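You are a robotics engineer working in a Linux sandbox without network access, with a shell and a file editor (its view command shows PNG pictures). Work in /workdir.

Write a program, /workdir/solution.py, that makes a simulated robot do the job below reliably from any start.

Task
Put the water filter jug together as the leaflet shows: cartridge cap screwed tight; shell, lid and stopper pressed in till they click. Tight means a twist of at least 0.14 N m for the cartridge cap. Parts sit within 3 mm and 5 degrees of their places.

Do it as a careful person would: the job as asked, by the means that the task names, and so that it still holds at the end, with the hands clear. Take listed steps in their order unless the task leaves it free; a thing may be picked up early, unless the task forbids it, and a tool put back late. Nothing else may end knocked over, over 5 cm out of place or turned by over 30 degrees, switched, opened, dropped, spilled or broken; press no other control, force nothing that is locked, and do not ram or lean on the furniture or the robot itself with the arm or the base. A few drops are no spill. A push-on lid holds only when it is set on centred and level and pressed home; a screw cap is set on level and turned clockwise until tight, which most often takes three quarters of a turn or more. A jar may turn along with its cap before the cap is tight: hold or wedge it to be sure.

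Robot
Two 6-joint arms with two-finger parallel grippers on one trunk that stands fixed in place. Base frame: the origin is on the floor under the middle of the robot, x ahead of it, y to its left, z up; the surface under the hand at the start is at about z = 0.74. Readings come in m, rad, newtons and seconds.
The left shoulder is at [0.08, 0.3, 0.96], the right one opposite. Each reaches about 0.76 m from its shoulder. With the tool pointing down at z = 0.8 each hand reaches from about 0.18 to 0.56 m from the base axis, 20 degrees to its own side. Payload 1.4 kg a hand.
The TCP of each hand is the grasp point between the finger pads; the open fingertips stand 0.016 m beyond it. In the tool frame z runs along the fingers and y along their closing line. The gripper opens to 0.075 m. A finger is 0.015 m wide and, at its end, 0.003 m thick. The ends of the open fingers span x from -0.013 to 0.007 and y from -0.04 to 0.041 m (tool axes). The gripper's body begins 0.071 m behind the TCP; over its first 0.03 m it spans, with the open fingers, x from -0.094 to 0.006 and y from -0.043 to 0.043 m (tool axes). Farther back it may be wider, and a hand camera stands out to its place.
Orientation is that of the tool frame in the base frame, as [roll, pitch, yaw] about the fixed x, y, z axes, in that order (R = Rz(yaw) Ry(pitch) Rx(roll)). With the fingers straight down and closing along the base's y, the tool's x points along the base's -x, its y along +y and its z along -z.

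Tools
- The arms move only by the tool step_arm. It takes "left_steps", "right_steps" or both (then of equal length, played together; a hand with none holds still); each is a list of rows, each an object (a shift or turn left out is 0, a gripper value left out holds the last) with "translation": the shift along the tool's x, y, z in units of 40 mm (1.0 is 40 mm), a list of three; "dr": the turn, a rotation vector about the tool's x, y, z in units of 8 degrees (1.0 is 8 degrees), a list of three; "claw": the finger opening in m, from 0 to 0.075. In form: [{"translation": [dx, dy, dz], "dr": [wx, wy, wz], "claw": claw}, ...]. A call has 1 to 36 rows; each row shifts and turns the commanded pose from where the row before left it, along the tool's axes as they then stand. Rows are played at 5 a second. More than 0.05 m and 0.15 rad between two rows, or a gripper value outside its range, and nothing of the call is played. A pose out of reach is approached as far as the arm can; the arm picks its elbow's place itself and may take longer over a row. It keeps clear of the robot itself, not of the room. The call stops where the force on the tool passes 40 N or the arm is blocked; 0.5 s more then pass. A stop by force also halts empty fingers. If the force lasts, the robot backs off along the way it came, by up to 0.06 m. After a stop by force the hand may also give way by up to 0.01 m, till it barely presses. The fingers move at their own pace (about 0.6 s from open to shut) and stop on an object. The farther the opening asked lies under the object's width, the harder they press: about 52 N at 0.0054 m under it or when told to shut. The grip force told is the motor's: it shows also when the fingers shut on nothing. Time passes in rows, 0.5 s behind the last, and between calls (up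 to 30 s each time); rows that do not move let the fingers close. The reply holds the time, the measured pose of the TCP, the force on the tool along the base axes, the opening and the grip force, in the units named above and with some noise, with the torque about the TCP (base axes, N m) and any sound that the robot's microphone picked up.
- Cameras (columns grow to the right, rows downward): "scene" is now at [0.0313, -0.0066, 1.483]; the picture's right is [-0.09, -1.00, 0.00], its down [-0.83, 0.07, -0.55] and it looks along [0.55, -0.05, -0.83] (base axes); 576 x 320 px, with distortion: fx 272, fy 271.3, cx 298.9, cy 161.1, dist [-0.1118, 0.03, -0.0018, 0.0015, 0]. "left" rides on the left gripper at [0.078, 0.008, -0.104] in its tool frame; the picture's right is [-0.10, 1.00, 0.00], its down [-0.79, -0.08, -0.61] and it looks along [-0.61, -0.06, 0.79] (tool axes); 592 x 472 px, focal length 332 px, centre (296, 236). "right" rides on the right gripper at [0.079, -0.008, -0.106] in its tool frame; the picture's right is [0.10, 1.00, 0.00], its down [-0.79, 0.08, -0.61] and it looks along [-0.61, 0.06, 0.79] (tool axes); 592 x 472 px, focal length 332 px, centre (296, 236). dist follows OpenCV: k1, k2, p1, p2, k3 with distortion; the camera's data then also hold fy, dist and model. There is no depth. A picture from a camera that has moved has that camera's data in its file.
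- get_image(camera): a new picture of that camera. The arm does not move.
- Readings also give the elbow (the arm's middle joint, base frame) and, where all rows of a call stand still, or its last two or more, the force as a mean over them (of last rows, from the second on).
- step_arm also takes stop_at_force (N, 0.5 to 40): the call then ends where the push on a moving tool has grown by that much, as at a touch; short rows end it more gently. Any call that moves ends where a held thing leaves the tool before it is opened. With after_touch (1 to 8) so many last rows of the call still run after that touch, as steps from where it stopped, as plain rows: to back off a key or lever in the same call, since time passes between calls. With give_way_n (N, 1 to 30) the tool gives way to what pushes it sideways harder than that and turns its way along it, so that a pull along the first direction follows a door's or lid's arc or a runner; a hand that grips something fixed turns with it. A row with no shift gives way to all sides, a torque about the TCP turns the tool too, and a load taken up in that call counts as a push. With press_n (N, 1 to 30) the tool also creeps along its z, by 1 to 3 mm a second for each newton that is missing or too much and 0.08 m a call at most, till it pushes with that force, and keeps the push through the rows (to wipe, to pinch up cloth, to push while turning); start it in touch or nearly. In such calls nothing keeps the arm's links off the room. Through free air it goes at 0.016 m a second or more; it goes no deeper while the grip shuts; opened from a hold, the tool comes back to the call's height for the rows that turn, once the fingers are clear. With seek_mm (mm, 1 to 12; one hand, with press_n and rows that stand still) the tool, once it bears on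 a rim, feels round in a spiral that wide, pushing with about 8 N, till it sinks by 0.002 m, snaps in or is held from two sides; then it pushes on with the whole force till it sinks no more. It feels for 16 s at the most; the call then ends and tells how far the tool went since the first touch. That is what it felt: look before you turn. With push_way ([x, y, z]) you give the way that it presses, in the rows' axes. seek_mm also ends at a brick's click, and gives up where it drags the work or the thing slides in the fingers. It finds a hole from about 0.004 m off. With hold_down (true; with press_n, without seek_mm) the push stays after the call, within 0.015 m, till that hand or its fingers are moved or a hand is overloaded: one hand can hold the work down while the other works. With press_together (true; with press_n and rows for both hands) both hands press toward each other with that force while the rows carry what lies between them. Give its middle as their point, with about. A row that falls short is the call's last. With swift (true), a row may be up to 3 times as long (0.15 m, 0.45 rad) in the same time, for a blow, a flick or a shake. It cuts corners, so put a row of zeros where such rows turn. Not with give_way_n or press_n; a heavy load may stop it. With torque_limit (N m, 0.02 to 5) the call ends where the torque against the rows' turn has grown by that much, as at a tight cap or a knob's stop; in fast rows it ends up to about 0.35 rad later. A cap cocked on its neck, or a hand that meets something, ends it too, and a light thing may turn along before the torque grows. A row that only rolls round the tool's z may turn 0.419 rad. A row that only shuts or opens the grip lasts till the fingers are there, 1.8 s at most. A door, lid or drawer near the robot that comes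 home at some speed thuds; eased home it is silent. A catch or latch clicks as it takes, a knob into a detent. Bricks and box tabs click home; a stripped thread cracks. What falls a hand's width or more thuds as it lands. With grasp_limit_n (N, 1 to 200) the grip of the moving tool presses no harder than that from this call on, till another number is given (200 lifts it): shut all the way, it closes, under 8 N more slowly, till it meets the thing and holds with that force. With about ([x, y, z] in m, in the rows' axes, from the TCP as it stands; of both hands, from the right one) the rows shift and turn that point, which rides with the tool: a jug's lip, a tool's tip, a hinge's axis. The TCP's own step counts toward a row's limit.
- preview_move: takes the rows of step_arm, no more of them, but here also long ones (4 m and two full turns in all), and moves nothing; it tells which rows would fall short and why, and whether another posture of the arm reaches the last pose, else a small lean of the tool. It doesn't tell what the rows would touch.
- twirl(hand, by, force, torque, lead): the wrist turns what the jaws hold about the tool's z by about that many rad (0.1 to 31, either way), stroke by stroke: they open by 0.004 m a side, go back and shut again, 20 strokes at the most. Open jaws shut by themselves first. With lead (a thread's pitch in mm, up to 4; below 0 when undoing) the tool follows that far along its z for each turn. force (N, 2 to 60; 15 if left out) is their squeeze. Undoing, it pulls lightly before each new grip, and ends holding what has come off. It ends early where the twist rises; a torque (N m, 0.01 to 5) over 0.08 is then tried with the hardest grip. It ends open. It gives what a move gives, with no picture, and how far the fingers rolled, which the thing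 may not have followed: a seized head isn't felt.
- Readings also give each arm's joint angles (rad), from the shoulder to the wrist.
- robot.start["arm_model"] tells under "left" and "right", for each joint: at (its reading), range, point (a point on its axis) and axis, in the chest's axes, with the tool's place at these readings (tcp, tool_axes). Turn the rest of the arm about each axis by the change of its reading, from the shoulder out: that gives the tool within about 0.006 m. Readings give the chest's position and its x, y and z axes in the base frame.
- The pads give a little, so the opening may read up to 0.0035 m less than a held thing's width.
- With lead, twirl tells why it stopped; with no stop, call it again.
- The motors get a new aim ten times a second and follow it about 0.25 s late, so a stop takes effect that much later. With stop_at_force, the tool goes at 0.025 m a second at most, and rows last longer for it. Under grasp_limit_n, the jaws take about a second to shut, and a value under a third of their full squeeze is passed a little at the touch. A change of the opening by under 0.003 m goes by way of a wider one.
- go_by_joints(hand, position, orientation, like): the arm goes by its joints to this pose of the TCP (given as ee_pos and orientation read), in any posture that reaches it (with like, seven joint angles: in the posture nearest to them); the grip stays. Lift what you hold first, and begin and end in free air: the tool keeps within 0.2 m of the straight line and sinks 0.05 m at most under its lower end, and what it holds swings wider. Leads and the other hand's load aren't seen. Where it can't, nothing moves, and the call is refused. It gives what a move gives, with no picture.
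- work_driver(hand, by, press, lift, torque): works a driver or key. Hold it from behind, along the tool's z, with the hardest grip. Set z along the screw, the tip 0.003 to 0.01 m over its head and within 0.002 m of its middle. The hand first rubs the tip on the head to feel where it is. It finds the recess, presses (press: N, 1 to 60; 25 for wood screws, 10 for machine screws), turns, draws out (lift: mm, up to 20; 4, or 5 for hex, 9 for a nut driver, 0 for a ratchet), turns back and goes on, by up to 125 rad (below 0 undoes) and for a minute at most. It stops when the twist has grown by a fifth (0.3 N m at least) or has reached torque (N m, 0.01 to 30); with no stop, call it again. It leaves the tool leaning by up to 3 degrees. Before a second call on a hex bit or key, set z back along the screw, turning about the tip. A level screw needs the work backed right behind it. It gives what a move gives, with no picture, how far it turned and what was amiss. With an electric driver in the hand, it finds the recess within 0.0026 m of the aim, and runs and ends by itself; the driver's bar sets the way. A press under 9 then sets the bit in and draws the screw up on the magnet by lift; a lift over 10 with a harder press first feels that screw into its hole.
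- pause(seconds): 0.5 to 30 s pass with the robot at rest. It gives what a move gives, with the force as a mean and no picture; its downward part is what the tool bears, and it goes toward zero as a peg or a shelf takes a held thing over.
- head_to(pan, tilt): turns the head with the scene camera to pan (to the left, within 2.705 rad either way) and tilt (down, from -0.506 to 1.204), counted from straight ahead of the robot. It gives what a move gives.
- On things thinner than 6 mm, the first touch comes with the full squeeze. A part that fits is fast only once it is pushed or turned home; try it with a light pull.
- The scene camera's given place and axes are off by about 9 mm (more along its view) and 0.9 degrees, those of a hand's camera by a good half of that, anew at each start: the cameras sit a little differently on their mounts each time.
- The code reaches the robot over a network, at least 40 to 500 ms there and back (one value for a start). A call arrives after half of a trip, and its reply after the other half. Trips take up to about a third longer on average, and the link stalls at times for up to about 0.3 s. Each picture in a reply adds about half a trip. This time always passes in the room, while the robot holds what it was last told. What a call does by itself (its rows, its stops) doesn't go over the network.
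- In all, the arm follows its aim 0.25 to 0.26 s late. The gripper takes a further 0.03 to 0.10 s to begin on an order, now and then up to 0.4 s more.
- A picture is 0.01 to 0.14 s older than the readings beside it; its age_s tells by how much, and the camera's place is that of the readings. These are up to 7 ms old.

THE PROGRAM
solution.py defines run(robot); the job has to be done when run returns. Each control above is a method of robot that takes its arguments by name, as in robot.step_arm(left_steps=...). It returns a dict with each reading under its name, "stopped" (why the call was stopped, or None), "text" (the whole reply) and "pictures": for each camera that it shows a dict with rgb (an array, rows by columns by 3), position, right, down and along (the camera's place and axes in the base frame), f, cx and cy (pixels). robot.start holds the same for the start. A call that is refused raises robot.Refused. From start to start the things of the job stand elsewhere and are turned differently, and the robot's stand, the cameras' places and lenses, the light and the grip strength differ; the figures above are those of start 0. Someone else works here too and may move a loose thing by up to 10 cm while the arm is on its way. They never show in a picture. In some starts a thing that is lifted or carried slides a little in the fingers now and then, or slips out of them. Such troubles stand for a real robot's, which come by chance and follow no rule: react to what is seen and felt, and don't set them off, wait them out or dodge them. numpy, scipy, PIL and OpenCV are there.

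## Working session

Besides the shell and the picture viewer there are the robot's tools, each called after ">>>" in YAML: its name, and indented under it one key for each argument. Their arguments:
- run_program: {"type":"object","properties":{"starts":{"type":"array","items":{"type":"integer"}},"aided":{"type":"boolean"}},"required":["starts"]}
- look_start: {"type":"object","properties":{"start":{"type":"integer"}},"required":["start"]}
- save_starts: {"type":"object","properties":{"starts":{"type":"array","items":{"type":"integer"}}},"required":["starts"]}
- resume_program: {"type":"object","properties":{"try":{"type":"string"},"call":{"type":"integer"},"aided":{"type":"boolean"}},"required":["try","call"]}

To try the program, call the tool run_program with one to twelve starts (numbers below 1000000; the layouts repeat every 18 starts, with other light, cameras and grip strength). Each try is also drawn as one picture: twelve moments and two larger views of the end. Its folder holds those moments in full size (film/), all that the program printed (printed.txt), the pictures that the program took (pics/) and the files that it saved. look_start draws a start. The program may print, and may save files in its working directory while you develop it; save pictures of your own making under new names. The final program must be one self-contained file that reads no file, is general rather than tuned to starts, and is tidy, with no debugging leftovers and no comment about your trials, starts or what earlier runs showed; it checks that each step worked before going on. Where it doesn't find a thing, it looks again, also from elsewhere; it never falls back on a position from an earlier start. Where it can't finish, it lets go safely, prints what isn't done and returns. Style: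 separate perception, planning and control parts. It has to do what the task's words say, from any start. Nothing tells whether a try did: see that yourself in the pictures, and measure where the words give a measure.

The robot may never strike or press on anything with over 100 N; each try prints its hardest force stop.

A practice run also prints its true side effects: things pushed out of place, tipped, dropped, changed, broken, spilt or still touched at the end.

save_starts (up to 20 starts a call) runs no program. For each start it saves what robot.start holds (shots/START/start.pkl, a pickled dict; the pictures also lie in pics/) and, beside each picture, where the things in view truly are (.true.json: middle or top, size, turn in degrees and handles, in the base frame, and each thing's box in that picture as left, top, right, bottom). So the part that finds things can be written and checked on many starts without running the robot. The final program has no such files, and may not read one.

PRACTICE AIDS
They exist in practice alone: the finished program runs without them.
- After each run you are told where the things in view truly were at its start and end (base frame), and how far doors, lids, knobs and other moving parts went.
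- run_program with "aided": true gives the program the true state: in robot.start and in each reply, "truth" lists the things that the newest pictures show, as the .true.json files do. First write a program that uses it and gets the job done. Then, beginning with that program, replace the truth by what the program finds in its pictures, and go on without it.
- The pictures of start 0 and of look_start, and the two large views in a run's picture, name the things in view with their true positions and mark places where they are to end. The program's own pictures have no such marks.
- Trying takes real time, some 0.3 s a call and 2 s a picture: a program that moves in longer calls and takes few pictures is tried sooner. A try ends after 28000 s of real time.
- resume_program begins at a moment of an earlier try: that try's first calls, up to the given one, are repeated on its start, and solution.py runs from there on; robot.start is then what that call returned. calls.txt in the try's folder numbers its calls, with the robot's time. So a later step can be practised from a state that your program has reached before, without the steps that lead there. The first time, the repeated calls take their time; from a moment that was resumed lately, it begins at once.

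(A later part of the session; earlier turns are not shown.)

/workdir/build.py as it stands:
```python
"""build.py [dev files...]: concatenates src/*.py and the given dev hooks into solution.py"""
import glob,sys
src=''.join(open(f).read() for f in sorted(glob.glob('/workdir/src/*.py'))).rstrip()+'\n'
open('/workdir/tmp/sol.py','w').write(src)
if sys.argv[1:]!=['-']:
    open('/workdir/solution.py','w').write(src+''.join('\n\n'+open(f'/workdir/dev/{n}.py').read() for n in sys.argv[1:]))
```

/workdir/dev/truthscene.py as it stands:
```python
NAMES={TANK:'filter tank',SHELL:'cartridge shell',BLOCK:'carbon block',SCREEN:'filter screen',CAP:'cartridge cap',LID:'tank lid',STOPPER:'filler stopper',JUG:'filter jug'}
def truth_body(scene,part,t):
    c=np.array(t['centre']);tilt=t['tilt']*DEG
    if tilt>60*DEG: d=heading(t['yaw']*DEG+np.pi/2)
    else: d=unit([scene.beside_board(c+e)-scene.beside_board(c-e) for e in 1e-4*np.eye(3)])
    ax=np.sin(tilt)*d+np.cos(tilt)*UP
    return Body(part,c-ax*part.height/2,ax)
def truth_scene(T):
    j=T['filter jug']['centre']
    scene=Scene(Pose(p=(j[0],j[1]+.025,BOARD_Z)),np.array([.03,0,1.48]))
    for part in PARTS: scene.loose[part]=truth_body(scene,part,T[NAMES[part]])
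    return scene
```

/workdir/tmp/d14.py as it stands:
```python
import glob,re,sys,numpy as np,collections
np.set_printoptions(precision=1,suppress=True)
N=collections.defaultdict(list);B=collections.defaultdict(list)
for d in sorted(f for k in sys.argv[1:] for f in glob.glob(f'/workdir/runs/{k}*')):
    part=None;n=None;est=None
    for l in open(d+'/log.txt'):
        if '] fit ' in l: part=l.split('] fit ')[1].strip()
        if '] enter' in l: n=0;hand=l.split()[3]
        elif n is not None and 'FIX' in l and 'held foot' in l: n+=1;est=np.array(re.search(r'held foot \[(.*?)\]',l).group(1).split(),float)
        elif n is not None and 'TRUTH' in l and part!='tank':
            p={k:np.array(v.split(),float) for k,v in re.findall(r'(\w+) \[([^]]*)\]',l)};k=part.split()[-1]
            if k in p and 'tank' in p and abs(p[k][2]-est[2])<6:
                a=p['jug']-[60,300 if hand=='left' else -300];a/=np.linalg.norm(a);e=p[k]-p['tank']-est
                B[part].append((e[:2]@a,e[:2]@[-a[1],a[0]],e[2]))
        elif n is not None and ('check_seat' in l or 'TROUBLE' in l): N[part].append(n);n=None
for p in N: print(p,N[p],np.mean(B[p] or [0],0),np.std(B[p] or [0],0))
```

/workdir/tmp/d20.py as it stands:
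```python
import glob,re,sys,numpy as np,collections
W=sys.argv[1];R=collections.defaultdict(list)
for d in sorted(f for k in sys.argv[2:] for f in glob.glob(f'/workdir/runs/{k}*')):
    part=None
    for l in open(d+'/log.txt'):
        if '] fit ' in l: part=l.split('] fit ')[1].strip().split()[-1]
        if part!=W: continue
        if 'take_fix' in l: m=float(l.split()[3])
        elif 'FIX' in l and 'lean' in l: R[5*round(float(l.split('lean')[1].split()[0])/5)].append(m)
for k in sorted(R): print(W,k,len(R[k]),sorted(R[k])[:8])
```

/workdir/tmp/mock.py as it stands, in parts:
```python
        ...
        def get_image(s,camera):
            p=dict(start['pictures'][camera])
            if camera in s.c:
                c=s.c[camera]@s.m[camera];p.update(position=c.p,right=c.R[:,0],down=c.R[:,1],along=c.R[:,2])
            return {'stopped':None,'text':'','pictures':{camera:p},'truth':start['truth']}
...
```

```bash
cd /workdir; cat src/35_survey.py src/40_kinematics.py; python build.py truthscene log; cd tmp; (OMP_NUM_THREADS=1 timeout 560 python mock.py 0 2 4 6 8 10 12 14 16 > m1.txt 2>&1 &  OMP_NUM_THREADS=1 timeout 560 python mock.py 1 3 5 7 9 11 13 15 17 > m2.txt 2>&1; wait); tail -n 14 m1.txt m2.txt
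```

```text
# ======================================================================================
# Perception: searching a picture by colour
# ======================================================================================

SPOTTED = 0.3  # the least score at which a patch of colour may be a part


class Survey:
    """Finds the board, the jug and the parts in a view by their colours and silhouettes."""

    def __init__(self, view):
        self.view = view
        small = cv2.pyrDown(view.rgb) + 10
        palest = small[small.min(2) >= np.percentile(small.min(2), 96)].mean(0)
        r, g, b = np.moveaxis(small * np.clip(palest.mean() / palest, 0.88, 1.14), 2, 0)
        light = np.percentile(r[r / b >= min(1.4, np.percentile(r / b, 90))], 92)
        blue = ramp(b / r, 0.95, 1.5) * ramp(r / light, 0.75, 0.55)
        tints = {"blue": blue, "yellow": ramp((g - b) / r, 0.27, 0.43) * ramp(r / g, 0.9, 1.0),
                 "white": ramp(b / light, 0.45, 0.8) * ramp(b / r, 0.7, 0.9) * (1 - blue),
                 "black": ramp(r / light, 0.55, 0.35) * ramp(b / r, 1.5, 1.25) * ramp(b / r, 0.6, 0.85)}
        self.tints = {colour: (tint * view.free[::2, ::2]).astype(np.float32) for colour, tint in tints.items()}

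    def board(self):
        """The frame of the board's upper face and its length as seen, or None."""
        yellow = cv2.morphologyEx(self.tints["yellow"], cv2.MORPH_OPEN, np.ones((5, 5)))
        points = self.view.on_level(2 * np.argwhere(yellow > 0.5)[:, ::-1], BOARD_Z)
        if len(points) < 500:
            return None
        board = Pose(p=np.median(points, axis=0))
        for margin in (0.05, 0.05, 0.05, 0.02):
            near = points[box_distance(board.inverse().apply(points), 0, BOARD_SIZE) < margin]
            if len(near) < 500:
                return None
            middle, size, angle = cv2.minAreaRect(near[:, :2].astype(np.float32))
            board = Pose(rot_z(((angle + 45) % 90 - 45) * DEG), (*middle, BOARD_Z))
        return board.shifted((min(size) - BOARD_SIZE[0]) / 2 * board.R[:, 0]), max(size) + 4 * MM

    def silhouettes(self, bodies):
        return [cv2.convexHull(np.rint(8 * self.view.project(body.rims())).astype(np.int32)) for body in bodies]

    def erase(self, bodies):
        """Marks the area of bodies as explained."""
        for body, hull in zip(bodies, self.silhouettes(bodies)):
            cv2.fillConvexPoly(self.tints[body.shape.colour], hull, 0, shift=4)
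            cv2.polylines(self.tints[body.shape.colour], [hull], True, 0, 3, shift=4)

    def match(self, bodies, radius):
        """Shifts bodies of one colour over the table to where that colour fills them and ends at their outline."""
        view, centre = self.view, bodies[0].centre
        scale = view.f / norm(centre - view.camera.p) / 2
        middle, tint = view.project(centre) / 2, self.tints[bodies[0].shape.colour]
        reach, ring = int(radius * scale) + 1, max(2, int(0.008 * scale))
        if np.any(middle < -reach) or np.any(middle > np.add(tint.shape[::-1], reach)) or scale > 1500:
            return 0.0, np.zeros(3)
        hulls = self.silhouettes(bodies)
        low, high = np.vstack(hulls).min((0, 1)) // 16 - ring, np.vstack(hulls).max((0, 1)) // 16 + ring + 2
        fine = np.zeros(4 * (high - low)[::-1], np.float32)
        for hull in hulls:
            cv2.fillConvexPoly(fine, hull - 16 * low + 6, 1, shift=2)
        inside = cv2.resize(fine, None, fx=0.25, fy=0.25, interpolation=cv2.INTER_AREA)
        around = cv2.dilate(inside, cv2.getStructuringElement(cv2.MORPH_ELLIPSE, (2 * ring + 1,) * 2)) - inside
        area = cv2.warpAffine(tint, np.c_[np.eye(2), reach - low], (high - low + 2 * reach).tolist())
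        _, score, _, best = cv2.minMaxLoc(cv2.matchTemplate(area, inside / inside.sum() - around / around.sum(), cv2.TM_CCORR))
        return score, view.on_level(2 * (middle + best - reach), centre[2]) - centre

    def jug(self, scene):
        """The match and the place of the jug, with what is in it, found by its handle."""
        trials = []
        for spot in scene.board.apply([(x, y, 0) for x in (-0.06, 0.06) for y in (-0.18, -0.06, 0.06, 0.18)]):
            for azimuth in np.arange(0, 360, 15) * DEG:
                jug = Jug(spot, UP, heading(azimuth))
                score, shift = self.match(jug.pieces()[1:], 0.065)
                trials.append((score, jug.shifted(shift)))
        fits = []
        for score, jug in best_first(trials)[:12]:
            jug = jug.shifted(self.match(jug.pieces()[1:], 0.015)[1])
            stack = [Body(part, jug.at(TANK_OVER_JUG + part.seat)) for part in scene.inserted]
            match, (jug, *_) = refine(self.view, jug.pieces() + stack, (), (8, 6, 4, 3, 2, 1.5), (0.02, 0.02, 1e-4), (1e-3, 1e-3, 0.2))
            fits.append((match * (score > SPOTTED), Jug(flat(jug.foot) + BOARD_Z * UP, UP, jug.handle)))
        return best_first(fits)[0]

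    def near(self, scene, part, spot):
        """The best score and body for a part that lies close to a spot, in any likely way."""
        trials = []
        for axis in scene.likely_axes(part, spot):
            body = scene.lying(part, spot, axis)
            score, shift = self.match([body], 0.02)
            trials.append((score - 0.04 * body.tilt, body.shifted(shift)))
        return best_first(trials)[0]

    def anywhere(self, scene, part):
        """The best score and body for a part on the table, away from where it is known not to be."""
        trials = []
        for spot in scene.board.apply([(x, y, 0) for x in (-0.15, -0.05, 0.05, 0.15) for y in np.arange(-0.5, 0.51, 0.1)]):
            body = scene.lying(part, spot, UP)
            score, shift = self.match([body], 0.055)
            if scene.may_hold(part, body.centre + shift):
                trials.append((score, body.centre + shift))
        return best_first([(0.0, None)] + [self.near(scene, part, spot) for _, spot in best_first(trials)[:6]])[0]

    def update(self, scene, parts):
        """Brings the places of these loose parts up to date. One that is not seen stays where it was."""
        floor = rod("glare", "white", scene.jug.foot, scene.jug.at(4 * MM), JUG.radius)
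        stack = [scene.seated(part) for part in scene.inserted]
        self.erase([floor, *scene.jug.pieces()[1:], *stack, *(b for b in scene.loose.values() if b.shape not in parts)])
        missing = []
        for part in sorted(parts, key=lambda part: -part.radius):
            score, body = self.near(scene, part, scene.loose[part].centre) if part in scene.loose else (0, None)
            if score > SPOTTED:
                scene.loose[part] = body
                self.erase([body])
            elif not (body and stack and self.view.overlap(stack[0], scene.loose[part])):
                missing.append(part)
        for part in missing:
            score, body = self.anywhere(scene, part)
            if score > SPOTTED:
                scene.loose[part] = body
                self.erase([body])


# ======================================================================================
# Planning: the arm's kinematics
# ======================================================================================

SIDES = {"left": 1, "right": -1}
POINTING_DOWN = np.diag([-1.0, 1.0, -1.0])
UPPER_ARM, FOREARM, FOREARM_BEND = 0.264, np.hypot(0.245, 0.06), np.arctan2(0.06, 0.245)
WRIST_LINK, WRIST_IN_TOOL = 0.074, np.array([-0.044, 0, -0.1663])
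# Joints: base turn, shoulder, elbow, wrist pitch, wrist sway, wrist roll.
JOINT_LOW = np.array([-1.9, -1.2, FOREARM_BEND + 0.25, -1.536, -1.536, -2.059])
JOINT_HIGH = np.array([1.9, 2.059, 2.9, 1.536, 1.536, 2.059])
JOINT_STIFFNESS = np.array([80.0, 80, 80, 10, 10, 10])


def arm_base(hand):
    return np.array([0.06, 0.3 * SIDES[hand], 0.96])


def tool_axes(yaw, lean):
    """The fingers point down, leaning toward the direction yaw; the camera is on the other side."""
    return rot_z(yaw) @ rot_y(-lean) @ POINTING_DOWN


def solve_joints(hand, R, p):
    """Joint angles for tool poses (n, 3, 3), (n, 3), and how far each posture is from the nearest limit."""
    wrist = p + R @ WRIST_IN_TOOL - arm_base(hand)
    base = np.arctan2(wrist[:, 1], wrist[:, 0])
    M = Rotation.from_rotvec(-base[:, None] * UP).as_matrix() @ R @ POINTING_DOWN
    pitch = np.arctan2(M[:, 0, 2], M[:, 2, 2])
    out = np.hypot(wrist[:, 0], wrist[:, 1]) - 0.02 + WRIST_LINK * np.sin(pitch)
    up = wrist[:, 2] + WRIST_LINK * np.cos(pitch)
    bend = np.arccos(np.clip((out ** 2 + up ** 2 - UPPER_ARM ** 2 - FOREARM ** 2) / (2 * UPPER_ARM * FOREARM), -1, 1))
    shoulder = np.arctan2(out, up) - np.arctan2(FOREARM * np.sin(bend), UPPER_ARM + FOREARM * np.cos(bend))
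    elbow = bend + FOREARM_BEND
    joints = np.c_[base, shoulder, elbow, np.pi + pitch - shoulder - elbow,
                   -np.arcsin(M[:, 1, 2].clip(-1, 1)), np.arctan2(M[:, 1, 0], M[:, 1, 1])]
    unstretched = (UPPER_ARM + FOREARM - 0.004 - np.hypot(out, up)) / 0.15
    return joints, np.c_[joints - JOINT_LOW, JOINT_HIGH - joints, unstretched].min(1)


def joints_at(hand, pose):
    return solve_joints(hand, pose.R[None], pose.p[None])[0][0]


def slack_at(hand, pose):
    return float(solve_joints(hand, pose.R[None], pose.p[None])[1][0])


def within_reach(hand, pose, point=np.zeros(3)):
    """The pose, made to lean a little about a point of the tool where the joints require it."""
    sideways = np.cross(unit(flat(pose.p - arm_base(hand))), UP)
    poses = (pose.turned(rot(nod * DEG * sideways), pose.apply(point)) for nod in (0, 1.5, -1.5, 3, -3, 4.5, 6))
    return next((other for other in poses if slack_at(hand, other) > 0), pose)


def place_links(hand, joints):
    """For postures (n, 6): the tool's axes and place, and five places along the forearm and two on the wrist's motor."""
    base, shoulder, elbow, wrist, sway, roll = joints.T
    outward = np.c_[np.cos(base), np.sin(base), 0 * base]

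    def link(length, angle):
        return length * (np.sin(angle)[:, None] * outward + np.cos(angle)[:, None] * UP)

    at_elbow = arm_base(hand) + 0.02 * outward + link(UPPER_ARM, shoulder)
    at_forearm = at_elbow + link(FOREARM, shoulder + elbow - FOREARM_BEND)
    pitch = shoulder + elbow + wrist
    turn = Rotation.from_euler("ZYX", np.c_[base, pitch - np.pi, sway]) * Rotation.from_rotvec(roll[:, None] * UP)
    R = turn.as_matrix() @ POINTING_DOWN
    at_wrist = at_forearm + link(WRIST_LINK, pitch)
    places = [*np.linspace(at_elbow, at_forearm, 5), *(at_wrist + link(length, pitch - np.pi / 2) for length in (0.055, 0.082))]
    return R, at_wrist - R @ WRIST_IN_TOOL, np.stack(places, axis=1)


def poses_at(hand, joints):
    return [Pose(R, p) for R, p in zip(*place_links(hand, np.atleast_2d(joints))[:2])]


def pushing_aim(hand, pose, force, point):
    """What to command so that the soft joints, held at a pose, push with a force at a point, without torque."""
    joints = joints_at(hand, pose)
    local = pose.inverse().apply(point)
    here, *nudged = (p.apply(local) for p in poses_at(hand, joints + 1e-5 * np.eye(7, 6, -1)))
    torques = (np.array(nudged) - here) @ force / 1e-5
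    return poses_at(hand, joints + torques / JOINT_STIFFNESS)[0]


==> m1.txt <==
0: calls 561 sim 884 wall 10 cpu 10
2: calls 594 sim 949 wall 17 cpu 17
4: calls 595 sim 935 wall 15 cpu 15
6: calls 624 sim 977 wall 18 cpu 18
8: calls 599 sim 924 wall 36 cpu 36
10: calls 530 sim 838 wall 6 cpu 6
12: calls 566 sim 870 wall 6 cpu 6
14: calls 626 sim 966 wall 13 cpu 13
16: calls 563 sim 886 wall 10 cpu 10

==> m2.txt <==
1: calls 594 sim 933 wall 38 cpu 38
3: calls 526 sim 808 wall 7 cpu 7
5: calls 561 sim 879 wall 10 cpu 10
7: calls 591 sim 929 wall 33 cpu 33
9: calls 593 sim 928 wall 39 cpu 39
11: calls 557 sim 849 wall 11 cpu 11
13: calls 530 sim 835 wall 6 cpu 6
15: calls 561 sim 874 wall 10 cpu 10
17: calls 593 sim 933 wall 20 cpu 19
```

>>> run_program:
  starts: [112,113,114,115,116,117,118,119,120,121,122,123]
  aided: true

```text
start 112: the program ran to its end; ended at 1036 s after 585 calls; force stops 0; side effects: none; picture: runs/022_start112/film.png
truly, at the start (base frame, m): filter tank middle [0.498, 0.259, 0.792], turned 81.0 degrees; carbon block middle [0.57, -0.167, 0.761], turned 90.0 degrees; filter screen middle [0.266, 0.011, 0.758], turned -142.0 degrees; cartridge shell middle [0.532, 0.012, 0.777], turned 125.0 degrees; cartridge cap middle [0.348, -0.084, 0.769], turned 8.0 degrees; tank lid middle [0.297, 0.364, 0.77], turned 58.0 degrees; filler stopper middle [0.442, 0.461, 0.754], turned 135.0 degrees; filter jug middle [0.392, 0.065, 0.841], turned -90.0 degrees; filter board middle [0.392, 0.09, 0.748], turned -90.0 degrees; red napkin middle [0.653, 0.562, 0.775], its own corners [[0.611, 0.551, 0.753], [0.702, 0.497, 0.746], [0.78, 0.563, 0.763], [0.607, 0.668, 0.745]], 40% lying open; filter leaflet middle [0.773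, 0.149, 0.873], turned -107.0 degrees; blue tea towel middle [0.707, 0.594, 0.759], its own corners [[0.594, 0.641, 0.747], [0.7, 0.598, 0.745], [0.86, 0.529, 0.746], [0.702, 0.474, 0.745]], 23% lying open; linen basket middle [0.727, 0.573, 0.772], turned 0.0 degrees
truly, at the end (base frame, m): filter tank middle [0.393, 0.089, 0.912], turned 54.0 degrees; tank lid middle [0.393, 0.089, 0.954], turned -62.0 degrees; filler stopper middle [0.393, 0.089, 0.973], turned 85.0 degrees
calls 585 sim 1036 wall 1556 cpu 94

start 113: the program ran to its end; ended at 927 s after 575 calls; force stops 0; side effects: none; picture: runs/022_start113/film.png
truly, at the start (base frame, m): filter tank middle [0.448, 0.192, 0.792], turned -84.0 degrees; carbon block middle [0.559, 0.057, 0.771], turned -125.0 degrees; filter screen middle [0.524, -0.087, 0.757], turned -176.0 degrees; cartridge shell middle [0.479, -0.373, 0.77], turned -173.0 degrees; cartridge cap middle [0.375, -0.27, 0.769], turned 6.0 degrees; tank lid middle [0.43, 0.365, 0.77], turned 64.0 degrees; filler stopper middle [0.254, 0.098, 0.754], turned 124.0 degrees; filter jug middle [0.392, 0.015, 0.841], turned -90.0 degrees; filter board middle [0.392, 0.04, 0.748], turned -90.0 degrees; red napkin middle [0.653, 0.512, 0.775], its own corners [[0.611, 0.501, 0.753], [0.702, 0.447, 0.746], [0.78, 0.513, 0.763], [0.607, 0.618, 0.745]], 40% lying open; filter leaflet middle [0.723, 0.042, 0.873], turned -96.0 degrees; linen basket middle [0.727, 0.523, 0.772], turned 0.0 degrees
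truly, at the end (base frame, m): filter tank middle [0.396, 0.041, 0.912], turned -97.0 degrees; cartridge shell middle [0.396, 0.041, 0.88], turned -52.0 degrees; tank lid middle [0.396, 0.041, 0.954], turned 15.0 degrees; filler stopper middle [0.396, 0.041, 0.973], turned 72.0 degrees
calls 575 sim 927 wall 1418 cpu 82

start 114: the program ran to its end; ended at 1138 s after 759 calls; force stops 1, the hardest at 40 N; side effects: none; picture: runs/022_start114/film.png
truly, at the start (base frame, m): filter tank middle [0.522, 0.295, 0.792], turned -90.0 degrees; carbon block middle [0.639, 0.052, 0.771], turned -80.0 degrees; filter screen middle [0.397, -0.129, 0.766], turned 145.0 degrees; cartridge shell middle [0.644, -0.156, 0.777], turned -159.0 degrees; cartridge cap middle [0.537, -0.212, 0.762], turned -169.0 degrees; tank lid middle [0.442, 0.474, 0.769], turned 53.0 degrees; filler stopper middle [0.598, 0.461, 0.77], turned 77.0 degrees; filter jug middle [0.492, 0.115, 0.841], turned -90.0 degrees
truly, at the end (base frame, m): filter tank middle [0.494, 0.138, 0.912], turned -109.0 degrees; cartridge shell middle [0.494, 0.138, 0.88], turned -75.0 degrees; tank lid middle [0.494, 0.138, 0.954], turned -19.0 degrees; filler stopper middle [0.494, 0.138, 0.973], turned 36.0 degrees
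calls 759 sim 1138 wall 1760 cpu 112

start 115: the program ran to its end; ended at 1125 s after 776 calls; force stops 0; side effects: none; picture: runs/022_start115/film.png
truly, at the start (base frame, m): filter tank middle [0.564, 0.258, 0.792], turned -104.0 degrees; carbon block middle [0.422, -0.07, 0.787], turned -116.0 degrees; filter screen middle [0.611, -0.22, 0.762], turned -106.0 degrees; cartridge shell middle [0.678, -0.105, 0.77], turned 85.0 degrees; cartridge cap middle [0.507, -0.269, 0.761], turned 10.0 degrees; tank lid middle [0.458, 0.443, 0.765], turned -172.0 degrees; filler stopper middle [0.432, 0.297, 0.77], turned -128.0 degrees; filter jug middle [0.492, 0.065, 0.841], turned -90.0 degrees; filter board middle [0.492, 0.09, 0.748], turned -90.0 degrees; filter leaflet middle [0.821, 0.143, 0.873], turned -103.0 degrees
truly, at the end (base frame, m): filter tank middle [0.493, 0.089, 0.912], turned -116.0 degrees; cartridge shell middle [0.493, 0.089, 0.88], turned 138.0 degrees; tank lid middle [0.493, 0.089, 0.954], turned 132.0 degrees; filler stopper middle [0.493, 0.089, 0.973], turned -158.0 degrees
calls 776 sim 1125 wall 1741 cpu 147

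start 116: the program ran to its end; ended at 1051 s after 611 calls; force stops 0; side effects: none; picture: runs/022_start116/film.png
truly, at the start (base frame, m): filter tank middle [0.642, 0.142, 0.785], turned -3.0 degrees; carbon block middle [0.33, 0.087, 0.761], turned -91.0 degrees; filter screen middle [0.354, -0.195, 0.75], turned 138.0 degrees; cartridge shell middle [0.35, -0.039, 0.777], turned -169.0 degrees; cartridge cap middle [0.578, -0.317, 0.769], turned 78.0 degrees; tank lid middle [0.424, 0.212, 0.77], turned 176.0 degrees; filler stopper middle [0.508, 0.347, 0.754], turned 50.0 degrees; filter jug middle [0.492, -0.035, 0.841], turned -90.0 degrees; filter board middle [0.492, -0.01, 0.748], turned -90.0 degrees; red napkin middle [0.753, 0.462, 0.775], its own corners [[0.711, 0.451, 0.753], [0.802, 0.397, 0.746], [0.88, 0.463, 0.763], [0.707, 0.568, 0.745]], 40% lying open
truly, at the end (base frame, m): filter tank middle [0.49, -0.009, 0.912], turned -14.0 degrees; cartridge shell middle [0.49, -0.009, 0.88], turned 178.0 degrees; tank lid middle [0.49, -0.009, 0.954], turned 156.0 degrees; filler stopper middle [0.49, -0.009, 0.973], turned 60.0 degrees
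calls 611 sim 1051 wall 1640 cpu 127

start 117: the program ran to its end; ended at 889 s after 597 calls; force stops 0; side effects: none; picture: runs/022_start117/film.png
truly, at the start (base frame, m): filter tank middle [0.472, 0.245, 0.792], turned -90.0 degrees; carbon block middle [0.285, -0.006, 0.761], turned 88.0 degrees; filter screen middle [0.461, -0.276, 0.75], turned -151.0 degrees; cartridge shell middle [0.594, -0.125, 0.777], turned -166.0 degrees; cartridge cap middle [0.35, -0.171, 0.769], turned -7.0 degrees; tank lid middle [0.388, 0.43, 0.768], turned -92.0 degrees; filler stopper middle [0.303, 0.141, 0.754], turned -178.0 degrees; filter jug middle [0.442, 0.065, 0.841], turned -90.0 degrees; filter board middle [0.442, 0.09, 0.748], turned -90.0 degrees; filter leaflet middle [0.786, 0.2, 0.873], turned -70.0 degrees; red napkin middle [0.703, 0.562, 0.775], its own corners [[0.661, 0.551, 0.753], [0.752, 0.497, 0.746], [0.83, 0.563, 0.763], [0.657, 0.668, 0.745]], 40% lying open
truly, at the end (base frame, m): filter tank middle [0.442, 0.094, 0.912], turned -94.0 degrees; cartridge shell middle [0.442, 0.094, 0.88], turned -64.0 degrees; tank lid middle [0.442, 0.094, 0.954], turned -172.0 degrees; filler stopper middle [0.442, 0.094, 0.973], turned -148.0 degrees
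calls 597 sim 889 wall 1414 cpu 118

start 118: the program ran to its end; ended at 915 s after 674 calls; force stops 0; side effects: none; picture: runs/022_start118/film.png
truly, at the start (base frame, m): filter tank middle [0.548, 0.097, 0.785], turned 95.0 degrees; carbon block middle [0.448, -0.199, 0.787], turned 93.0 degrees; filter screen middle [0.525, -0.066, 0.75], turned -131.0 degrees; cartridge shell middle [0.318, -0.161, 0.793], turned -166.0 degrees; cartridge cap middle [0.534, -0.264, 0.753], turned 134.0 degrees; tank lid middle [0.316, 0.35, 0.768], turned 87.0 degrees; filler stopper middle [0.441, 0.409, 0.754], turned 62.0 degrees; filter jug middle [0.392, 0.015, 0.841], turned -90.0 degrees; filter board middle [0.392, 0.04, 0.748], turned -90.0 degrees; red napkin middle [0.653, 0.512, 0.775], its own corners [[0.611, 0.501, 0.753], [0.702, 0.447, 0.746], [0.78, 0.513, 0.763], [0.607, 0.618, 0.745]], 40% lying open; linen basket middle [0.727, 0.523, 0.772], turned 0.0 degrees; filter leaflet middle [0.761, 0.072, 0.873], turned -81.0 degrees
truly, at the end (base frame, m): filter tank middle [0.391, 0.041, 0.912], turned 76.0 degrees; cartridge shell middle [0.391, 0.041, 0.88], turned -152.0 degrees; tank lid middle [0.391, 0.041, 0.954], turned 106.0 degrees; filler stopper middle [0.391, 0.041, 0.973], turned 11.0 degrees
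calls 674 sim 915 wall 1493 cpu 82

start 119: the program ran to its end; ended at 1137 s after 746 calls; force stops 0; side effects: none; picture: runs/022_start119/film.png
truly, at the start (base frame, m): filter tank middle [0.561, 0.188, 0.776], turned 91.0 degrees; carbon block middle [0.392, -0.401, 0.761], turned -3.0 degrees; filter screen middle [0.425, -0.245, 0.766], turned -166.0 degrees; cartridge shell middle [0.548, -0.196, 0.777], turned -62.0 degrees; cartridge cap middle [0.259, -0.089, 0.762], turned 96.0 degrees; tank lid middle [0.306, 0.312, 0.766], turned 103.0 degrees; filler stopper middle [0.487, 0.3, 0.77], turned 73.0 degrees; filter jug middle [0.392, -0.035, 0.841], turned -90.0 degrees; red napkin middle [0.653, 0.462, 0.775], its own corners [[0.611, 0.451, 0.753], [0.702, 0.397, 0.746], [0.78, 0.463, 0.763], [0.607, 0.568, 0.745]], 40% lying open; filter board middle [0.392, -0.01, 0.748], turned -90.0 degrees; blue tea towel middle [0.707, 0.494, 0.759], its own corners [[0.594, 0.541, 0.747], [0.7, 0.498, 0.745], [0.86, 0.429, 0.746], [0.702, 0.374, 0.745]], 23% lying open; linen basket middle [0.727, 0.473, 0.772], turned 0.0 degrees; green dish cloth middle [0.789, 0.477, 0.772], its own corners [[0.716, 0.391, 0.755], [0.86, 0.402, 0.745], [0.81, 0.47, 0.803], [0.697, 0.542, 0.805]], 32% lying open
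truly, at the end (base frame, m): filter tank middle [0.392, -0.013, 0.912], turned 17.0 degrees; cartridge shell middle [0.392, -0.013, 0.88], turned -62.0 degrees; tank lid middle [0.392, -0.013, 0.954], turned -28.0 degrees; filler stopper middle [0.392, -0.013, 0.973], turned -120.0 degrees
calls 746 sim 1137 wall 1736 cpu 111

start 120: the program ran to its end; ended at 905 s after 585 calls; force stops 0; side effects: none; picture: runs/022_start120/film.png
truly, at the start (base frame, m): filter tank middle [0.522, 0.145, 0.792], turned -90.0 degrees; carbon block middle [0.593, -0.317, 0.787], turned -113.0 degrees; filter screen middle [0.351, -0.08, 0.75], turned -127.0 degrees; cartridge shell middle [0.411, -0.223, 0.793], turned -4.0 degrees; cartridge cap middle [0.503, -0.315, 0.769], turned -135.0 degrees; tank lid middle [0.42, 0.332, 0.765], turned -64.0 degrees; filler stopper middle [0.627, 0.291, 0.754], turned 37.0 degrees; filter jug middle [0.492, -0.035, 0.841], turned -90.0 degrees; filter board middle [0.492, -0.01, 0.748], turned -90.0 degrees; red napkin middle [0.753, 0.462, 0.775], its own corners [[0.711, 0.451, 0.753], [0.802, 0.397, 0.746], [0.88, 0.463, 0.763], [0.707, 0.568, 0.745]], 40% lying open
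truly, at the end (base frame, m): filter tank middle [0.47, -0.019, 0.912], turned -96.0 degrees; cartridge shell middle [0.47, -0.019, 0.88], turned -7.0 degrees; tank lid middle [0.47, -0.019, 0.954], turned -147.0 degrees; filler stopper middle [0.47, -0.019, 0.973], turned -3.0 degrees
calls 585 sim 905 wall 1433 cpu 82

start 121: the program ran to its end; ended at 1366 s after 1022 calls; force stops 0; side effects: none; picture: runs/022_start121/film.png
truly, at the start (base frame, m): filter tank middle [0.547, 0.182, 0.785], turned 180.0 degrees; carbon block middle [0.558, -0.184, 0.771], turned -50.0 degrees; filter screen middle [0.253, -0.326, 0.75], turned 86.0 degrees; cartridge shell middle [0.295, -0.421, 0.777], turned 127.0 degrees; cartridge cap middle [0.478, -0.33, 0.769], turned 73.0 degrees; tank lid middle [0.277, 0.262, 0.764], turned 92.0 degrees; filler stopper middle [0.256, 0.053, 0.754], turned -134.0 degrees; filter jug middle [0.392, -0.085, 0.841], turned -90.0 degrees; filter board middle [0.392, -0.06, 0.748], turned -90.0 degrees; red napkin middle [0.653, 0.412, 0.775], its own corners [[0.611, 0.401, 0.753], [0.702, 0.347, 0.746], [0.78, 0.413, 0.763], [0.607, 0.518, 0.745]], 40% lying open; blue tea towel middle [0.707, 0.444, 0.759], its own corners [[0.594, 0.491, 0.747], [0.7, 0.448, 0.745], [0.86, 0.379, 0.746], [0.702, 0.324, 0.745]], 23% lying open; linen basket middle [0.727, 0.423, 0.772], turned 0.0 degrees; green dish cloth middle [0.789, 0.427, 0.772], its own corners [[0.716, 0.341, 0.755], [0.86, 0.352, 0.745], [0.81, 0.42, 0.803], [0.697, 0.492, 0.805]], 32% lying open; filter leaflet middle [0.751, 0.038, 0.873], turned -93.0 degrees
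truly, at the end (base frame, m): filter tank middle [0.404, -0.055, 0.912], turned 123.0 degrees; cartridge shell middle [0.404, -0.055, 0.88], turned -142.0 degrees; tank lid middle [0.404, -0.055, 0.954], turned 48.0 degrees; filler stopper middle [0.404, -0.055, 0.973], turned -62.0 degrees
calls 1022 sim 1366 wall 2123 cpu 113

start 122: the program ran to its end; ended at 1078 s after 676 calls; force stops 0; side effects: none; picture: runs/022_start122/film.png
truly, at the start (base frame, m): filter tank middle [0.476, 0.259, 0.787], turned 86.0 degrees; carbon block middle [0.414, -0.266, 0.771], turned -148.0 degrees; filter screen middle [0.214, -0.12, 0.758], turned -99.0 degrees; cartridge shell middle [0.531, -0.092, 0.77], turned 89.0 degrees; cartridge cap middle [0.463, -0.182, 0.765], turned -164.0 degrees; tank lid middle [0.235, 0.405, 0.764], turned -171.0 degrees; filler stopper middle [0.342, 0.294, 0.77], turned 176.0 degrees; filter jug middle [0.342, 0.065, 0.841], turned -90.0 degrees; filter board middle [0.342, 0.09, 0.748], turned -90.0 degrees; filter leaflet middle [0.674, 0.203, 0.873], turned -91.0 degrees; red napkin middle [0.603, 0.562, 0.775], its own corners [[0.561, 0.551, 0.753], [0.652, 0.497, 0.746], [0.73, 0.563, 0.763], [0.557, 0.668, 0.745]], 40% lying open; blue tea towel middle [0.657, 0.594, 0.759], its own corners [[0.544, 0.641, 0.747], [0.65, 0.598, 0.745], [0.81, 0.529, 0.746], [0.652, 0.474, 0.745]], 23% lying open; linen basket middle [0.677, 0.573, 0.772], turned 0.0 degrees
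truly, at the end (base frame, m): filter tank middle [0.346, 0.086, 0.912], turned 58.0 degrees; cartridge shell middle [0.346, 0.086, 0.88], turned 125.0 degrees; tank lid middle [0.346, 0.086, 0.954], turned -94.0 degrees; filler stopper middle [0.346, 0.086, 0.973], turned -173.0 degrees
calls 676 sim 1078 wall 1644 cpu 115

start 123: the program ran to its end; ended at 913 s after 595 calls; force stops 0; side effects: none; picture: runs/022_start123/film.png
truly, at the start (base frame, m): filter tank middle [0.3, 0.201, 0.792], turned 82.0 degrees; carbon block middle [0.566, -0.241, 0.761], turned 90.0 degrees; filter screen middle [0.535, -0.091, 0.75], turned -167.0 degrees; cartridge shell middle [0.546, 0.017, 0.777], turned 101.0 degrees; cartridge cap middle [0.323, -0.287, 0.769], turned -112.0 degrees; tank lid middle [0.325, 0.379, 0.766], turned 43.0 degrees; filler stopper middle [0.546, 0.194, 0.754], turned 102.0 degrees; filter jug middle [0.392, 0.015, 0.841], turned -90.0 degrees; filter board middle [0.392, 0.04, 0.748], turned -90.0 degrees; red napkin middle [0.653, 0.512, 0.775], its own corners [[0.611, 0.501, 0.753], [0.702, 0.447, 0.746], [0.78, 0.513, 0.763], [0.607, 0.618, 0.745]], 40% lying open; filter leaflet middle [0.721, 0.056, 0.873], turned -94.0 degrees; linen basket middle [0.727, 0.523, 0.772], turned 0.0 degrees
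truly, at the end (base frame, m): filter tank middle [0.398, 0.033, 0.912], turned 96.0 degrees; cartridge shell middle [0.398, 0.033, 0.88], turned 89.0 degrees; tank lid middle [0.398, 0.033, 0.954], turned -71.0 degrees; filler stopper middle [0.398, 0.033, 0.973], turned 72.0 degrees
calls 595 sim 912 wall 1402 cpu 84
```

```bash
cd /workdir; python rep.py 022; cd tmp; python d14.py 020 022; python d20.py lid 022
```

```text
112 jug [0, 1, -3] tank [0.7, -1.5] cap 540 | snap; snap; centre[-0.3, 1.5]; snap
113 jug [4, 3, -4] tank [0.3, -1.4] cap 540 | snap; snap; centre[3.7, -0.5]; snap
114 jug [3, 1, -7] tank [-1.0, -2.3] cap 540 | snap; pop; 579:check_seat : the cartridge cap does not sit in its place; snap; snap; centre[2.0, -3.3]; snap
115 jug [0, 0, -3] tank [0.7, -0.5] cap 540 | snap; snap; centre[-0.3, 1.5]; centre[0.7, 0.5]; snap
116 jug [-2, 1, 0] tank [0.0, 0.5] cap 540 | snap; snap; centre[-2.0, -2.5]; snap
117 jug [1, 5, -4] tank [-0.7, -0.4] cap 539 | 26:take : the tank is not where it was; snap; snap; snap
118 jug [-1, 2, -6] tank [0.4, -0.4] cap 539 | snap; snap; centre[2.0, -2.3]; snap
119 jug [0, -1, -6] tank [0.4, -1.4] cap 539 | 37:insert : the arm was stopped (stopped in row 9 (left hand): the held t; snap; pop; 509:check_seat : the cartridge cap does not sit in its place; snap; snap; centre[-3.6, 0.6]; centre[-1.6, 0.6]; centre[1.9, -2.4]; snap
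120 jug [-22, -8, -9] tank [0.2, -0.2] cap 541 | snap; snap; centre[-1.8, -2.2]; snap
121 jug [12, 7, -17] tank [-0.2, -1.4] cap 539 | 206:enter : the tank does not go in; 451:enter : the tank does not go in; snap; snap; centre[1.8, -1.4]; snap; centre[1.8, -1.4]
122 jug [4, -2, -1] tank [-0.4, -1.5] cap 539 | snap; snap; centre[2.6, -2.5]; snap
123 jug [6, -6, -4] tank [0.3, -0.4] cap 540 | snap; snap; centre[2.3, -1.4]; snap
tank [1, 1, 1, 6, 1, 1, 1, 3, 1, 1, 1, 1, 1, 1, 1, 1, 1, 1, 9, 1, 1, 10, 10, 1, 1, 1] 0.0 0.0
cartridge shell [1, 1, 1, 1, 1, 1, 1, 1, 1, 1, 1, 1, 1, 1, 1, 1, 1, 1, 1, 1, 1, 1, 1, 1] [-0.2 -0.   0.2] [0.6 0.6 0.8]
carbon block [1, 1, 1, 1, 1, 1, 1, 1, 1, 1, 1, 1, 1, 1, 1, 1, 1, 1, 1, 1, 1, 1, 1, 1] [ 0.2 -0.   0.2] [0.6 0.7 0.5]
screen [1, 1, 1, 1, 2, 1, 1, 1, 1, 1, 1, 1, 1, 1, 1, 1, 1, 1, 1, 2, 1, 1, 1, 1] [ 0.2 -0.1 -0. ] [0.7 0.6 0.5]
cartridge cap [6, 1, 1, 2, 1, 1, 2, 1, 6, 1, 1, 1, 1, 1, 6, 6, 1, 1, 1, 1, 2, 1, 4, 1] [-0.5 -0.1 -0.6] [0.7 0.5 0.4]
lid [1, 1, 1, 1, 1, 1, 1, 1, 1, 2, 1, 1, 1, 1, 1, 1, 1, 1, 1, 1, 1, 1, 1, 1] [-0.6  0.   1.2] [0.9 0.8 0.6]
stopper [1, 1, 1, 1, 1, 1, 1, 1, 1, 1, 1, 1, 1, 1, 1, 1, 1, 1, 1, 1, 1, 1, 1, 1] [ 0.  -0.  -1.4] [0.8 0.5 0.4]
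lid 30 12 [0.45, 0.45, 0.5, 0.54, 0.56, 0.57, 0.57, 0.57]
lid 35 10 [0.46, 0.53, 0.54, 0.55, 0.56, 0.57, 0.58, 0.59]
lid 40 2 [0.51, 0.61]
```

```bash
cd /workdir; W=200 ./lg 022_start121 0 110 "register|JUG|take|check_held|FIX|TRUTH|lower|TROUBLE|enter|insert" | head -60
```

```text
[14 t17] JUG 0.50 [394 -75.6] -90
[14 t17] register
[16 t23] register 0.80 jug c[381 -82.9 849.5] ax[0.6 4.5] tilt4.6 moved [-13 -7.3 8.5]
[19 t35] register 0.79 jug c[397.3 -63.6 839.3] ax[-0.5 1 ] tilt1.1 moved [3.3 12 -1.7]
[22 t43] JUG 0.50 [389 -66.8] -90
[24 t48] take left tank c[14.7 -56.5 36.9] ax[-28.6 -0 ] tilt150.0 
[26 t52] take 0.80 tank c[548.9 177 791.1] ax[7.9 2.7] tilt8.4 moved [-1.6 9.7 -1.4]
[28 t54] take 0.76 tank c[547.9 178.7 791.3] ax[7.8 2.7] tilt8.3 moved [-1 1.6 0.2]
[34 t62] check_held 0.72 tank c[545.4 179.8 813.5] ax[9.7 1.9] tilt9.9 moved [2.1 1.5 -5.1]
[34 t62] insert left
[36 t69] check_held 0.75 tank c[221.3 -109.8 972 ] ax[-0.2 -2.6] tilt2.6 moved [0.1 0.4 -0.6]
[36 t69] take_fix 0.64 jug c[382.1 -91.2 840.6] ax[0.1 4.8] tilt4.8 moved [-6.9 -24.4 -0.4]
[36 t69] FIX [382.5 -76.3 874.1] [-3.4 2.8] held foot [-161.4 -25.1 58.4] tilt 7.4 | in hand [32.9 -54.1 74 ] lean 30.3 side -1.6
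[36 t69] TRUTH jug [392 -60.5] -90.0 | 
[38 t72] check_held 0.76 tank c[209.1 -119.2 978.9] ax[0.2 2.9] tilt3.0 moved [0.1 0 -0.2]
[38 t72] take_fix 0.66 jug c[379.7 -89.3 844.8] ax[0.9 3.8] tilt4.0 moved [-2.3 2 4.6]
[38 t72] FIX [382.6 -77.6 881 ] [-3.1 1.6] held foot [-173 -38.7 58.3] tilt 1.1 | in hand [32.9 -53.9 74.1] lean 30.3 side -1.7
[38 t72] TRUTH jug [392 -60.5] -90.0 | 
[40 t76] check_held 0.74 tank c[276.9 -111.8 989.8] ax[0.4 3.3] tilt3.3 moved [0 0.1 -0.1]
[40 t76] take_fix 0.64 jug c[391 -91.2 842.1] ax[-0.5 5.5] tilt5.5 moved [9.9 -1.1 -5.2]
[40 t76] FIX [389.3 -72.9 873.8] [-4 3.2] held foot [-113.7 -33.7 75.1] tilt 2.4 | in hand [33 -53.8 74.2] lean 30.3 side -1.8
[40 t76] TRUTH jug [392 -60.5] -90.0 | 
[41 t81] enter left 
[48 t88] check_held 0.69 tank c[390.2 -76.4 968.8] ax[0.9 2 ] tilt2.2 moved [-0.5 0.9 -5 ]
[48 t88] take_fix 0.00 jug c[391.9 -82.4 849.2] ax[-2.1 8 ] tilt8.3 moved [-1.8 6.5 4.8]
[48 t88] FIX [389.3 -72.9 873.8] [-4 3.2] held foot [-2.6 2.7 54.3] tilt 4.1 | in hand [37.7 -51.5 76.9] lean 33.0 side -3.6
[48 t88] TRUTH jug [393 -60.5] -90.0 | tank [4 -7.5 47 ] y151 t2
[61 t102] lower False miss [-1.2 1.3 -4.8] -> [-1.8 2 -2.7]
[68 t107] lower False miss [0.6 -0.2 -9.7] -> [-1 0.5 -9.1]
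[71 t110] check_held 0.73 tank c[392.7 -77.2 972.6] ax[-1.3 5.3] tilt5.5 moved [0.5 -0.3 0.2]
[71 t110] take_fix 0.00 jug c[388.7 -75.8 851.8] ax[-1.9 5.2] tilt5.5 moved [-5 13.1 7.2]
[71 t110] FIX [389.3 -72.9 873.8] [-4 3.2] held foot [2.1 -0.5 57.7] tilt 0.3 | in hand [37 -51.8 77.2] lean 32.7 side -3.4
[71 t110] TRUTH jug [392 -60.5] -90.0 | tank [7 -9.5 49 ] y152 t2
[76 t115] lower False miss [0.3 -0.3 -5 ] -> [-1.9 2.3 -3.9]
[83 t121] lower False miss [-0 0.2 -11.5] -> [0.3 0.1 -10.1]
[85 t123] check_held 0.73 tank c[393.5 -73.8 972 ] ax[-1.7 5.4] tilt5.7 moved [0.2 -0.1 0.1]
[85 t123] take_fix 0.00 jug c[393.7 -88.8 844.8] ax[-1.5 5.3] tilt5.5 moved [0 0 0.]
[85 t123] FIX [389.3 -72.9 873.8] [-4 3.2] held foot [2.8 2.8 57.2] tilt 0.3 | in hand [36.6 -51.9 77.3] lean 32.4 side -3.3
[85 t123] TRUTH jug [392.4 -59.5] -91.0 | tank [6.6 -7.5 49 ] y152 t2
[89 t127] lower False miss [0.8 0.1 -4.4] -> [-3.1 3.4 -4.4]
[95 t132] lower False miss [-0 -0.1 -11.7] -> [-0.6 0.6 -10.3]
[99 t136] check_held 0.72 tank c[390.8 -82 972.7] ax[-1.3 5 ] tilt5.2 moved [0.1 0 -0.1]
[99 t136] take_fix 0.00 jug c[391.8 -79.2 851.2] ax[-2.1 8 ] tilt8.3 moved [-1.8 9.8 7.1]
[99 t136] FIX [389.3 -72.9 873.8] [-4 3.2] held foot [-0 -5 58.] tilt 0.3 | in hand [36.5 -51.8 77.5] lean 32.3 side -3.4
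[99 t136] TRUTH jug [394.3 -58.5] -93.0 | tank [3.7 -14.5 50 ] y152 t2
[104 t141] lower False miss [-0.2 -0.1 -4.9] -> [-1.3 1.4 -2.8]
```

```bash
cd /workdir; for r in 020_start103 020_start107 022_start118 022_start119 022_start121 019_start71 019_start89; do echo $r $(awk '/fit cartridge shell/{exit} /lower False/{print substr($1,2)}' runs/$r/log.txt | head -12); done; cat > solution.py <<'EOF'
def run(robot):
    r=robot.get_image(camera="scene")
    for t in r["truth"]:
        if t["name"] in ("filter jug","filter tank"): print(t["name"],t["centre"],t["yaw"],t.get("tilt"))
EOF
```

```text
020_start103 67 84 102 119 134 161
020_start107 60 79
022_start118 60 78 93 107 124 149 164 179 204
022_start119 96
022_start121 61 68 76 83 89 95 104 111 119 125 135 142
019_start71 60 76
019_start89 61 79 99 117
```

>>> resume_program:
  try: "022_start121"
  call: 68
  aided: true

```text
start 121: the program ran to its end; ended at 108 s after 1 calls; force stops 0; side effects: filter funnel is still touched; picture: runs/023_start121/film.png
truly, at the start (base frame, m): filter tank middle [0.547, 0.182, 0.785], turned 180.0 degrees; carbon block middle [0.558, -0.184, 0.771], turned -50.0 degrees; filter screen middle [0.253, -0.326, 0.75], turned 86.0 degrees; cartridge shell middle [0.295, -0.421, 0.777], turned 127.0 degrees; cartridge cap middle [0.478, -0.33, 0.769], turned 73.0 degrees; tank lid middle [0.277, 0.262, 0.764], turned 92.0 degrees; filler stopper middle [0.256, 0.053, 0.754], turned -134.0 degrees; filter jug middle [0.392, -0.085, 0.841], turned -90.0 degrees; filter board middle [0.392, -0.06, 0.748], turned -90.0 degrees; red napkin middle [0.653, 0.412, 0.775], its own corners [[0.611, 0.401, 0.753], [0.702, 0.347, 0.746], [0.78, 0.413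, 0.763], [0.607, 0.518, 0.745]], 40% lying open; blue tea towel middle [0.707, 0.444, 0.759], its own corners [[0.594, 0.491, 0.747], [0.7, 0.448, 0.745], [0.86, 0.379, 0.746], [0.702, 0.324, 0.745]], 23% lying open; linen basket middle [0.727, 0.423, 0.772], turned 0.0 degrees; green dish cloth middle [0.789, 0.427, 0.772], its own corners [[0.716, 0.341, 0.755], [0.86, 0.352, 0.745], [0.81, 0.42, 0.803], [0.697, 0.492, 0.805]], 32% lying open; filter leaflet middle [0.751, 0.038, 0.873], turned -93.0 degrees
truly, at the end (base frame, m): filter tank middle [0.398, -0.069, 0.958], turned 152.0 degrees; carbon block middle [0.558, -0.184, 0.771], turned -50.0 degrees; filter screen middle [0.253, -0.326, 0.75], turned 86.0 degrees; cartridge shell middle [0.295, -0.421, 0.777], turned 127.0 degrees; cartridge cap middle [0.478, -0.33, 0.769], turned 73.0 degrees; tank lid middle [0.277, 0.262, 0.763], turned 92.0 degrees; filler stopper middle [0.256, 0.053, 0.754], turned -134.0 degrees; filter jug middle [0.393, -0.085, 0.841], turned -90.0 degrees; filter board middle [0.392, -0.06, 0.748], turned -90.0 degrees; filter leaflet middle [0.751, 0.038, 0.873], turned -93.0 degrees
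filter tank [0.398, -0.069, 0.958] 152.0 7
filter jug [0.393, -0.085, 0.841] -90.0 1
```

```bash
cd /workdir; ls runs/023_start121/pics; python -c "
import cv2,glob
f=sorted(glob.glob('runs/023_start121/pics/*scene.png'))[-1]
cv2.imwrite('tmp/v1.png',cv2.resize(cv2.imread(f)[60:280,200:460],None,fx=4,fy=4,interpolation=cv2.INTER_CUBIC))"
```

```text
085_scene.json
085_scene.png
```

View /workdir/tmp/v1.png

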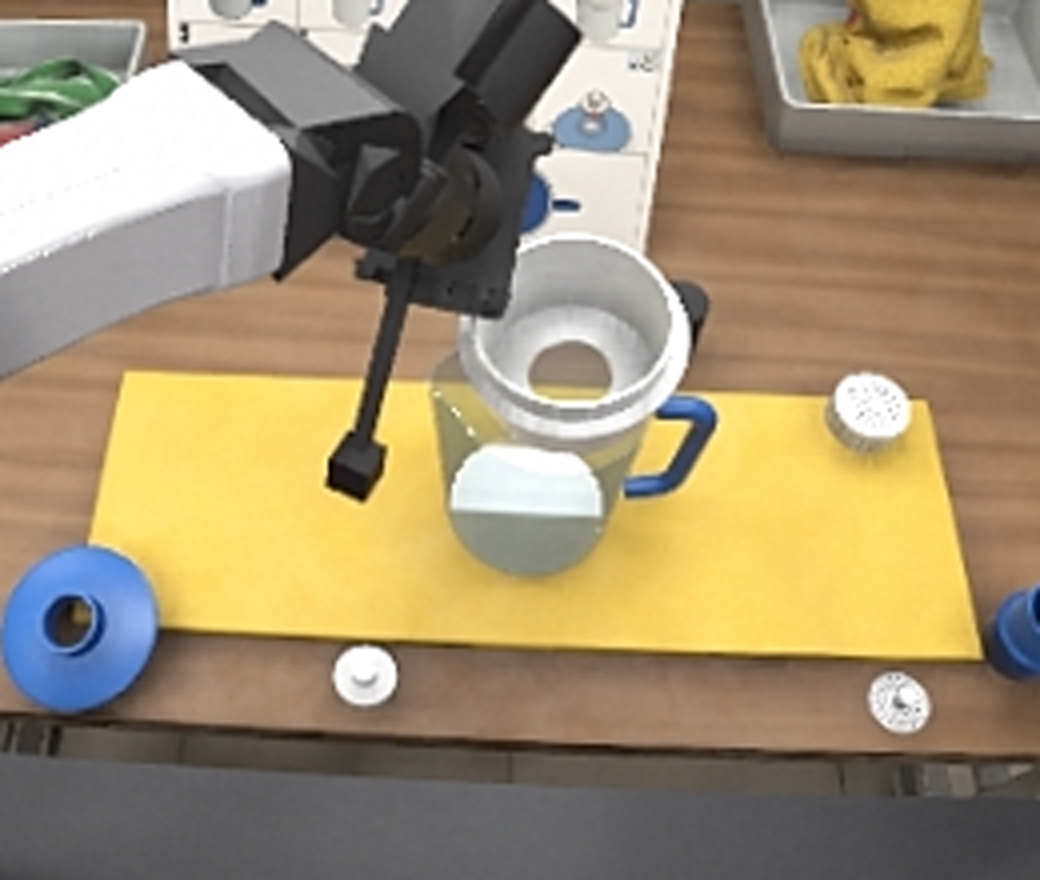

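```bash
cd /workdir; cat > solution.py <<'EOF'
import json
def run(robot):
    r=robot.get_image(camera="scene")
    json.dump({t["name"]:[list(t["centre"]),t["yaw"],t.get("tilt")] for t in r["truth"] if t["name"] in ("filter jug","filter tank")},open("t.json","w"))
EOF
echo '{"filter tank":[[0.398,-0.069,0.958],152,7],"filter jug":[[0.393,-0.085,0.841],-90,1]}' > runs/023_start121/t.json
```

```text
(no output)
```

>>> resume_program:
  try: "022_start118"
  call: 60
  aided: true

```text
start 118: the program ran to its end; ended at 98 s after 1 calls; force stops 0; side effects: filter funnel is still touched; picture: runs/024_start118/film.png
truly, at the start (base frame, m): filter tank middle [0.548, 0.097, 0.785], turned 95.0 degrees; carbon block middle [0.448, -0.199, 0.787], turned 93.0 degrees; filter screen middle [0.525, -0.066, 0.75], turned -131.0 degrees; cartridge shell middle [0.318, -0.161, 0.793], turned -166.0 degrees; cartridge cap middle [0.534, -0.264, 0.753], turned 134.0 degrees; tank lid middle [0.316, 0.35, 0.768], turned 87.0 degrees; filler stopper middle [0.441, 0.409, 0.754], turned 62.0 degrees; filter jug middle [0.392, 0.015, 0.841], turned -90.0 degrees; filter board middle [0.392, 0.04, 0.748], turned -90.0 degrees; red napkin middle [0.653, 0.512, 0.775], its own corners [[0.611, 0.501, 0.753], [0.702, 0.447, 0.746], [0.78, 0.513, 0.763], [0.607, 0.618, 0.745]], 40% lying open; linen basket middle [0.727, 0.523, 0.772], turned 0.0 degrees; filter leaflet middle [0.761, 0.072, 0.873], turned -81.0 degrees
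truly, at the end (base frame, m): filter tank middle [0.398, 0.031, 0.954], turned 74.0 degrees; carbon block middle [0.448, -0.199, 0.787], turned 93.0 degrees; filter screen middle [0.525, -0.066, 0.75], turned -131.0 degrees; cartridge shell middle [0.318, -0.161, 0.793], turned -166.0 degrees; cartridge cap middle [0.534, -0.264, 0.753], turned 134.0 degrees; tank lid middle [0.316, 0.35, 0.768], turned 87.0 degrees; filler stopper middle [0.441, 0.409, 0.754], turned 62.0 degrees; filter jug middle [0.393, 0.013, 0.842], turned -90.0 degrees; filter board middle [0.392, 0.04, 0.748], turned -90.0 degrees; filter leaflet middle [0.761, 0.072, 0.873], turned -81.0 degrees
```

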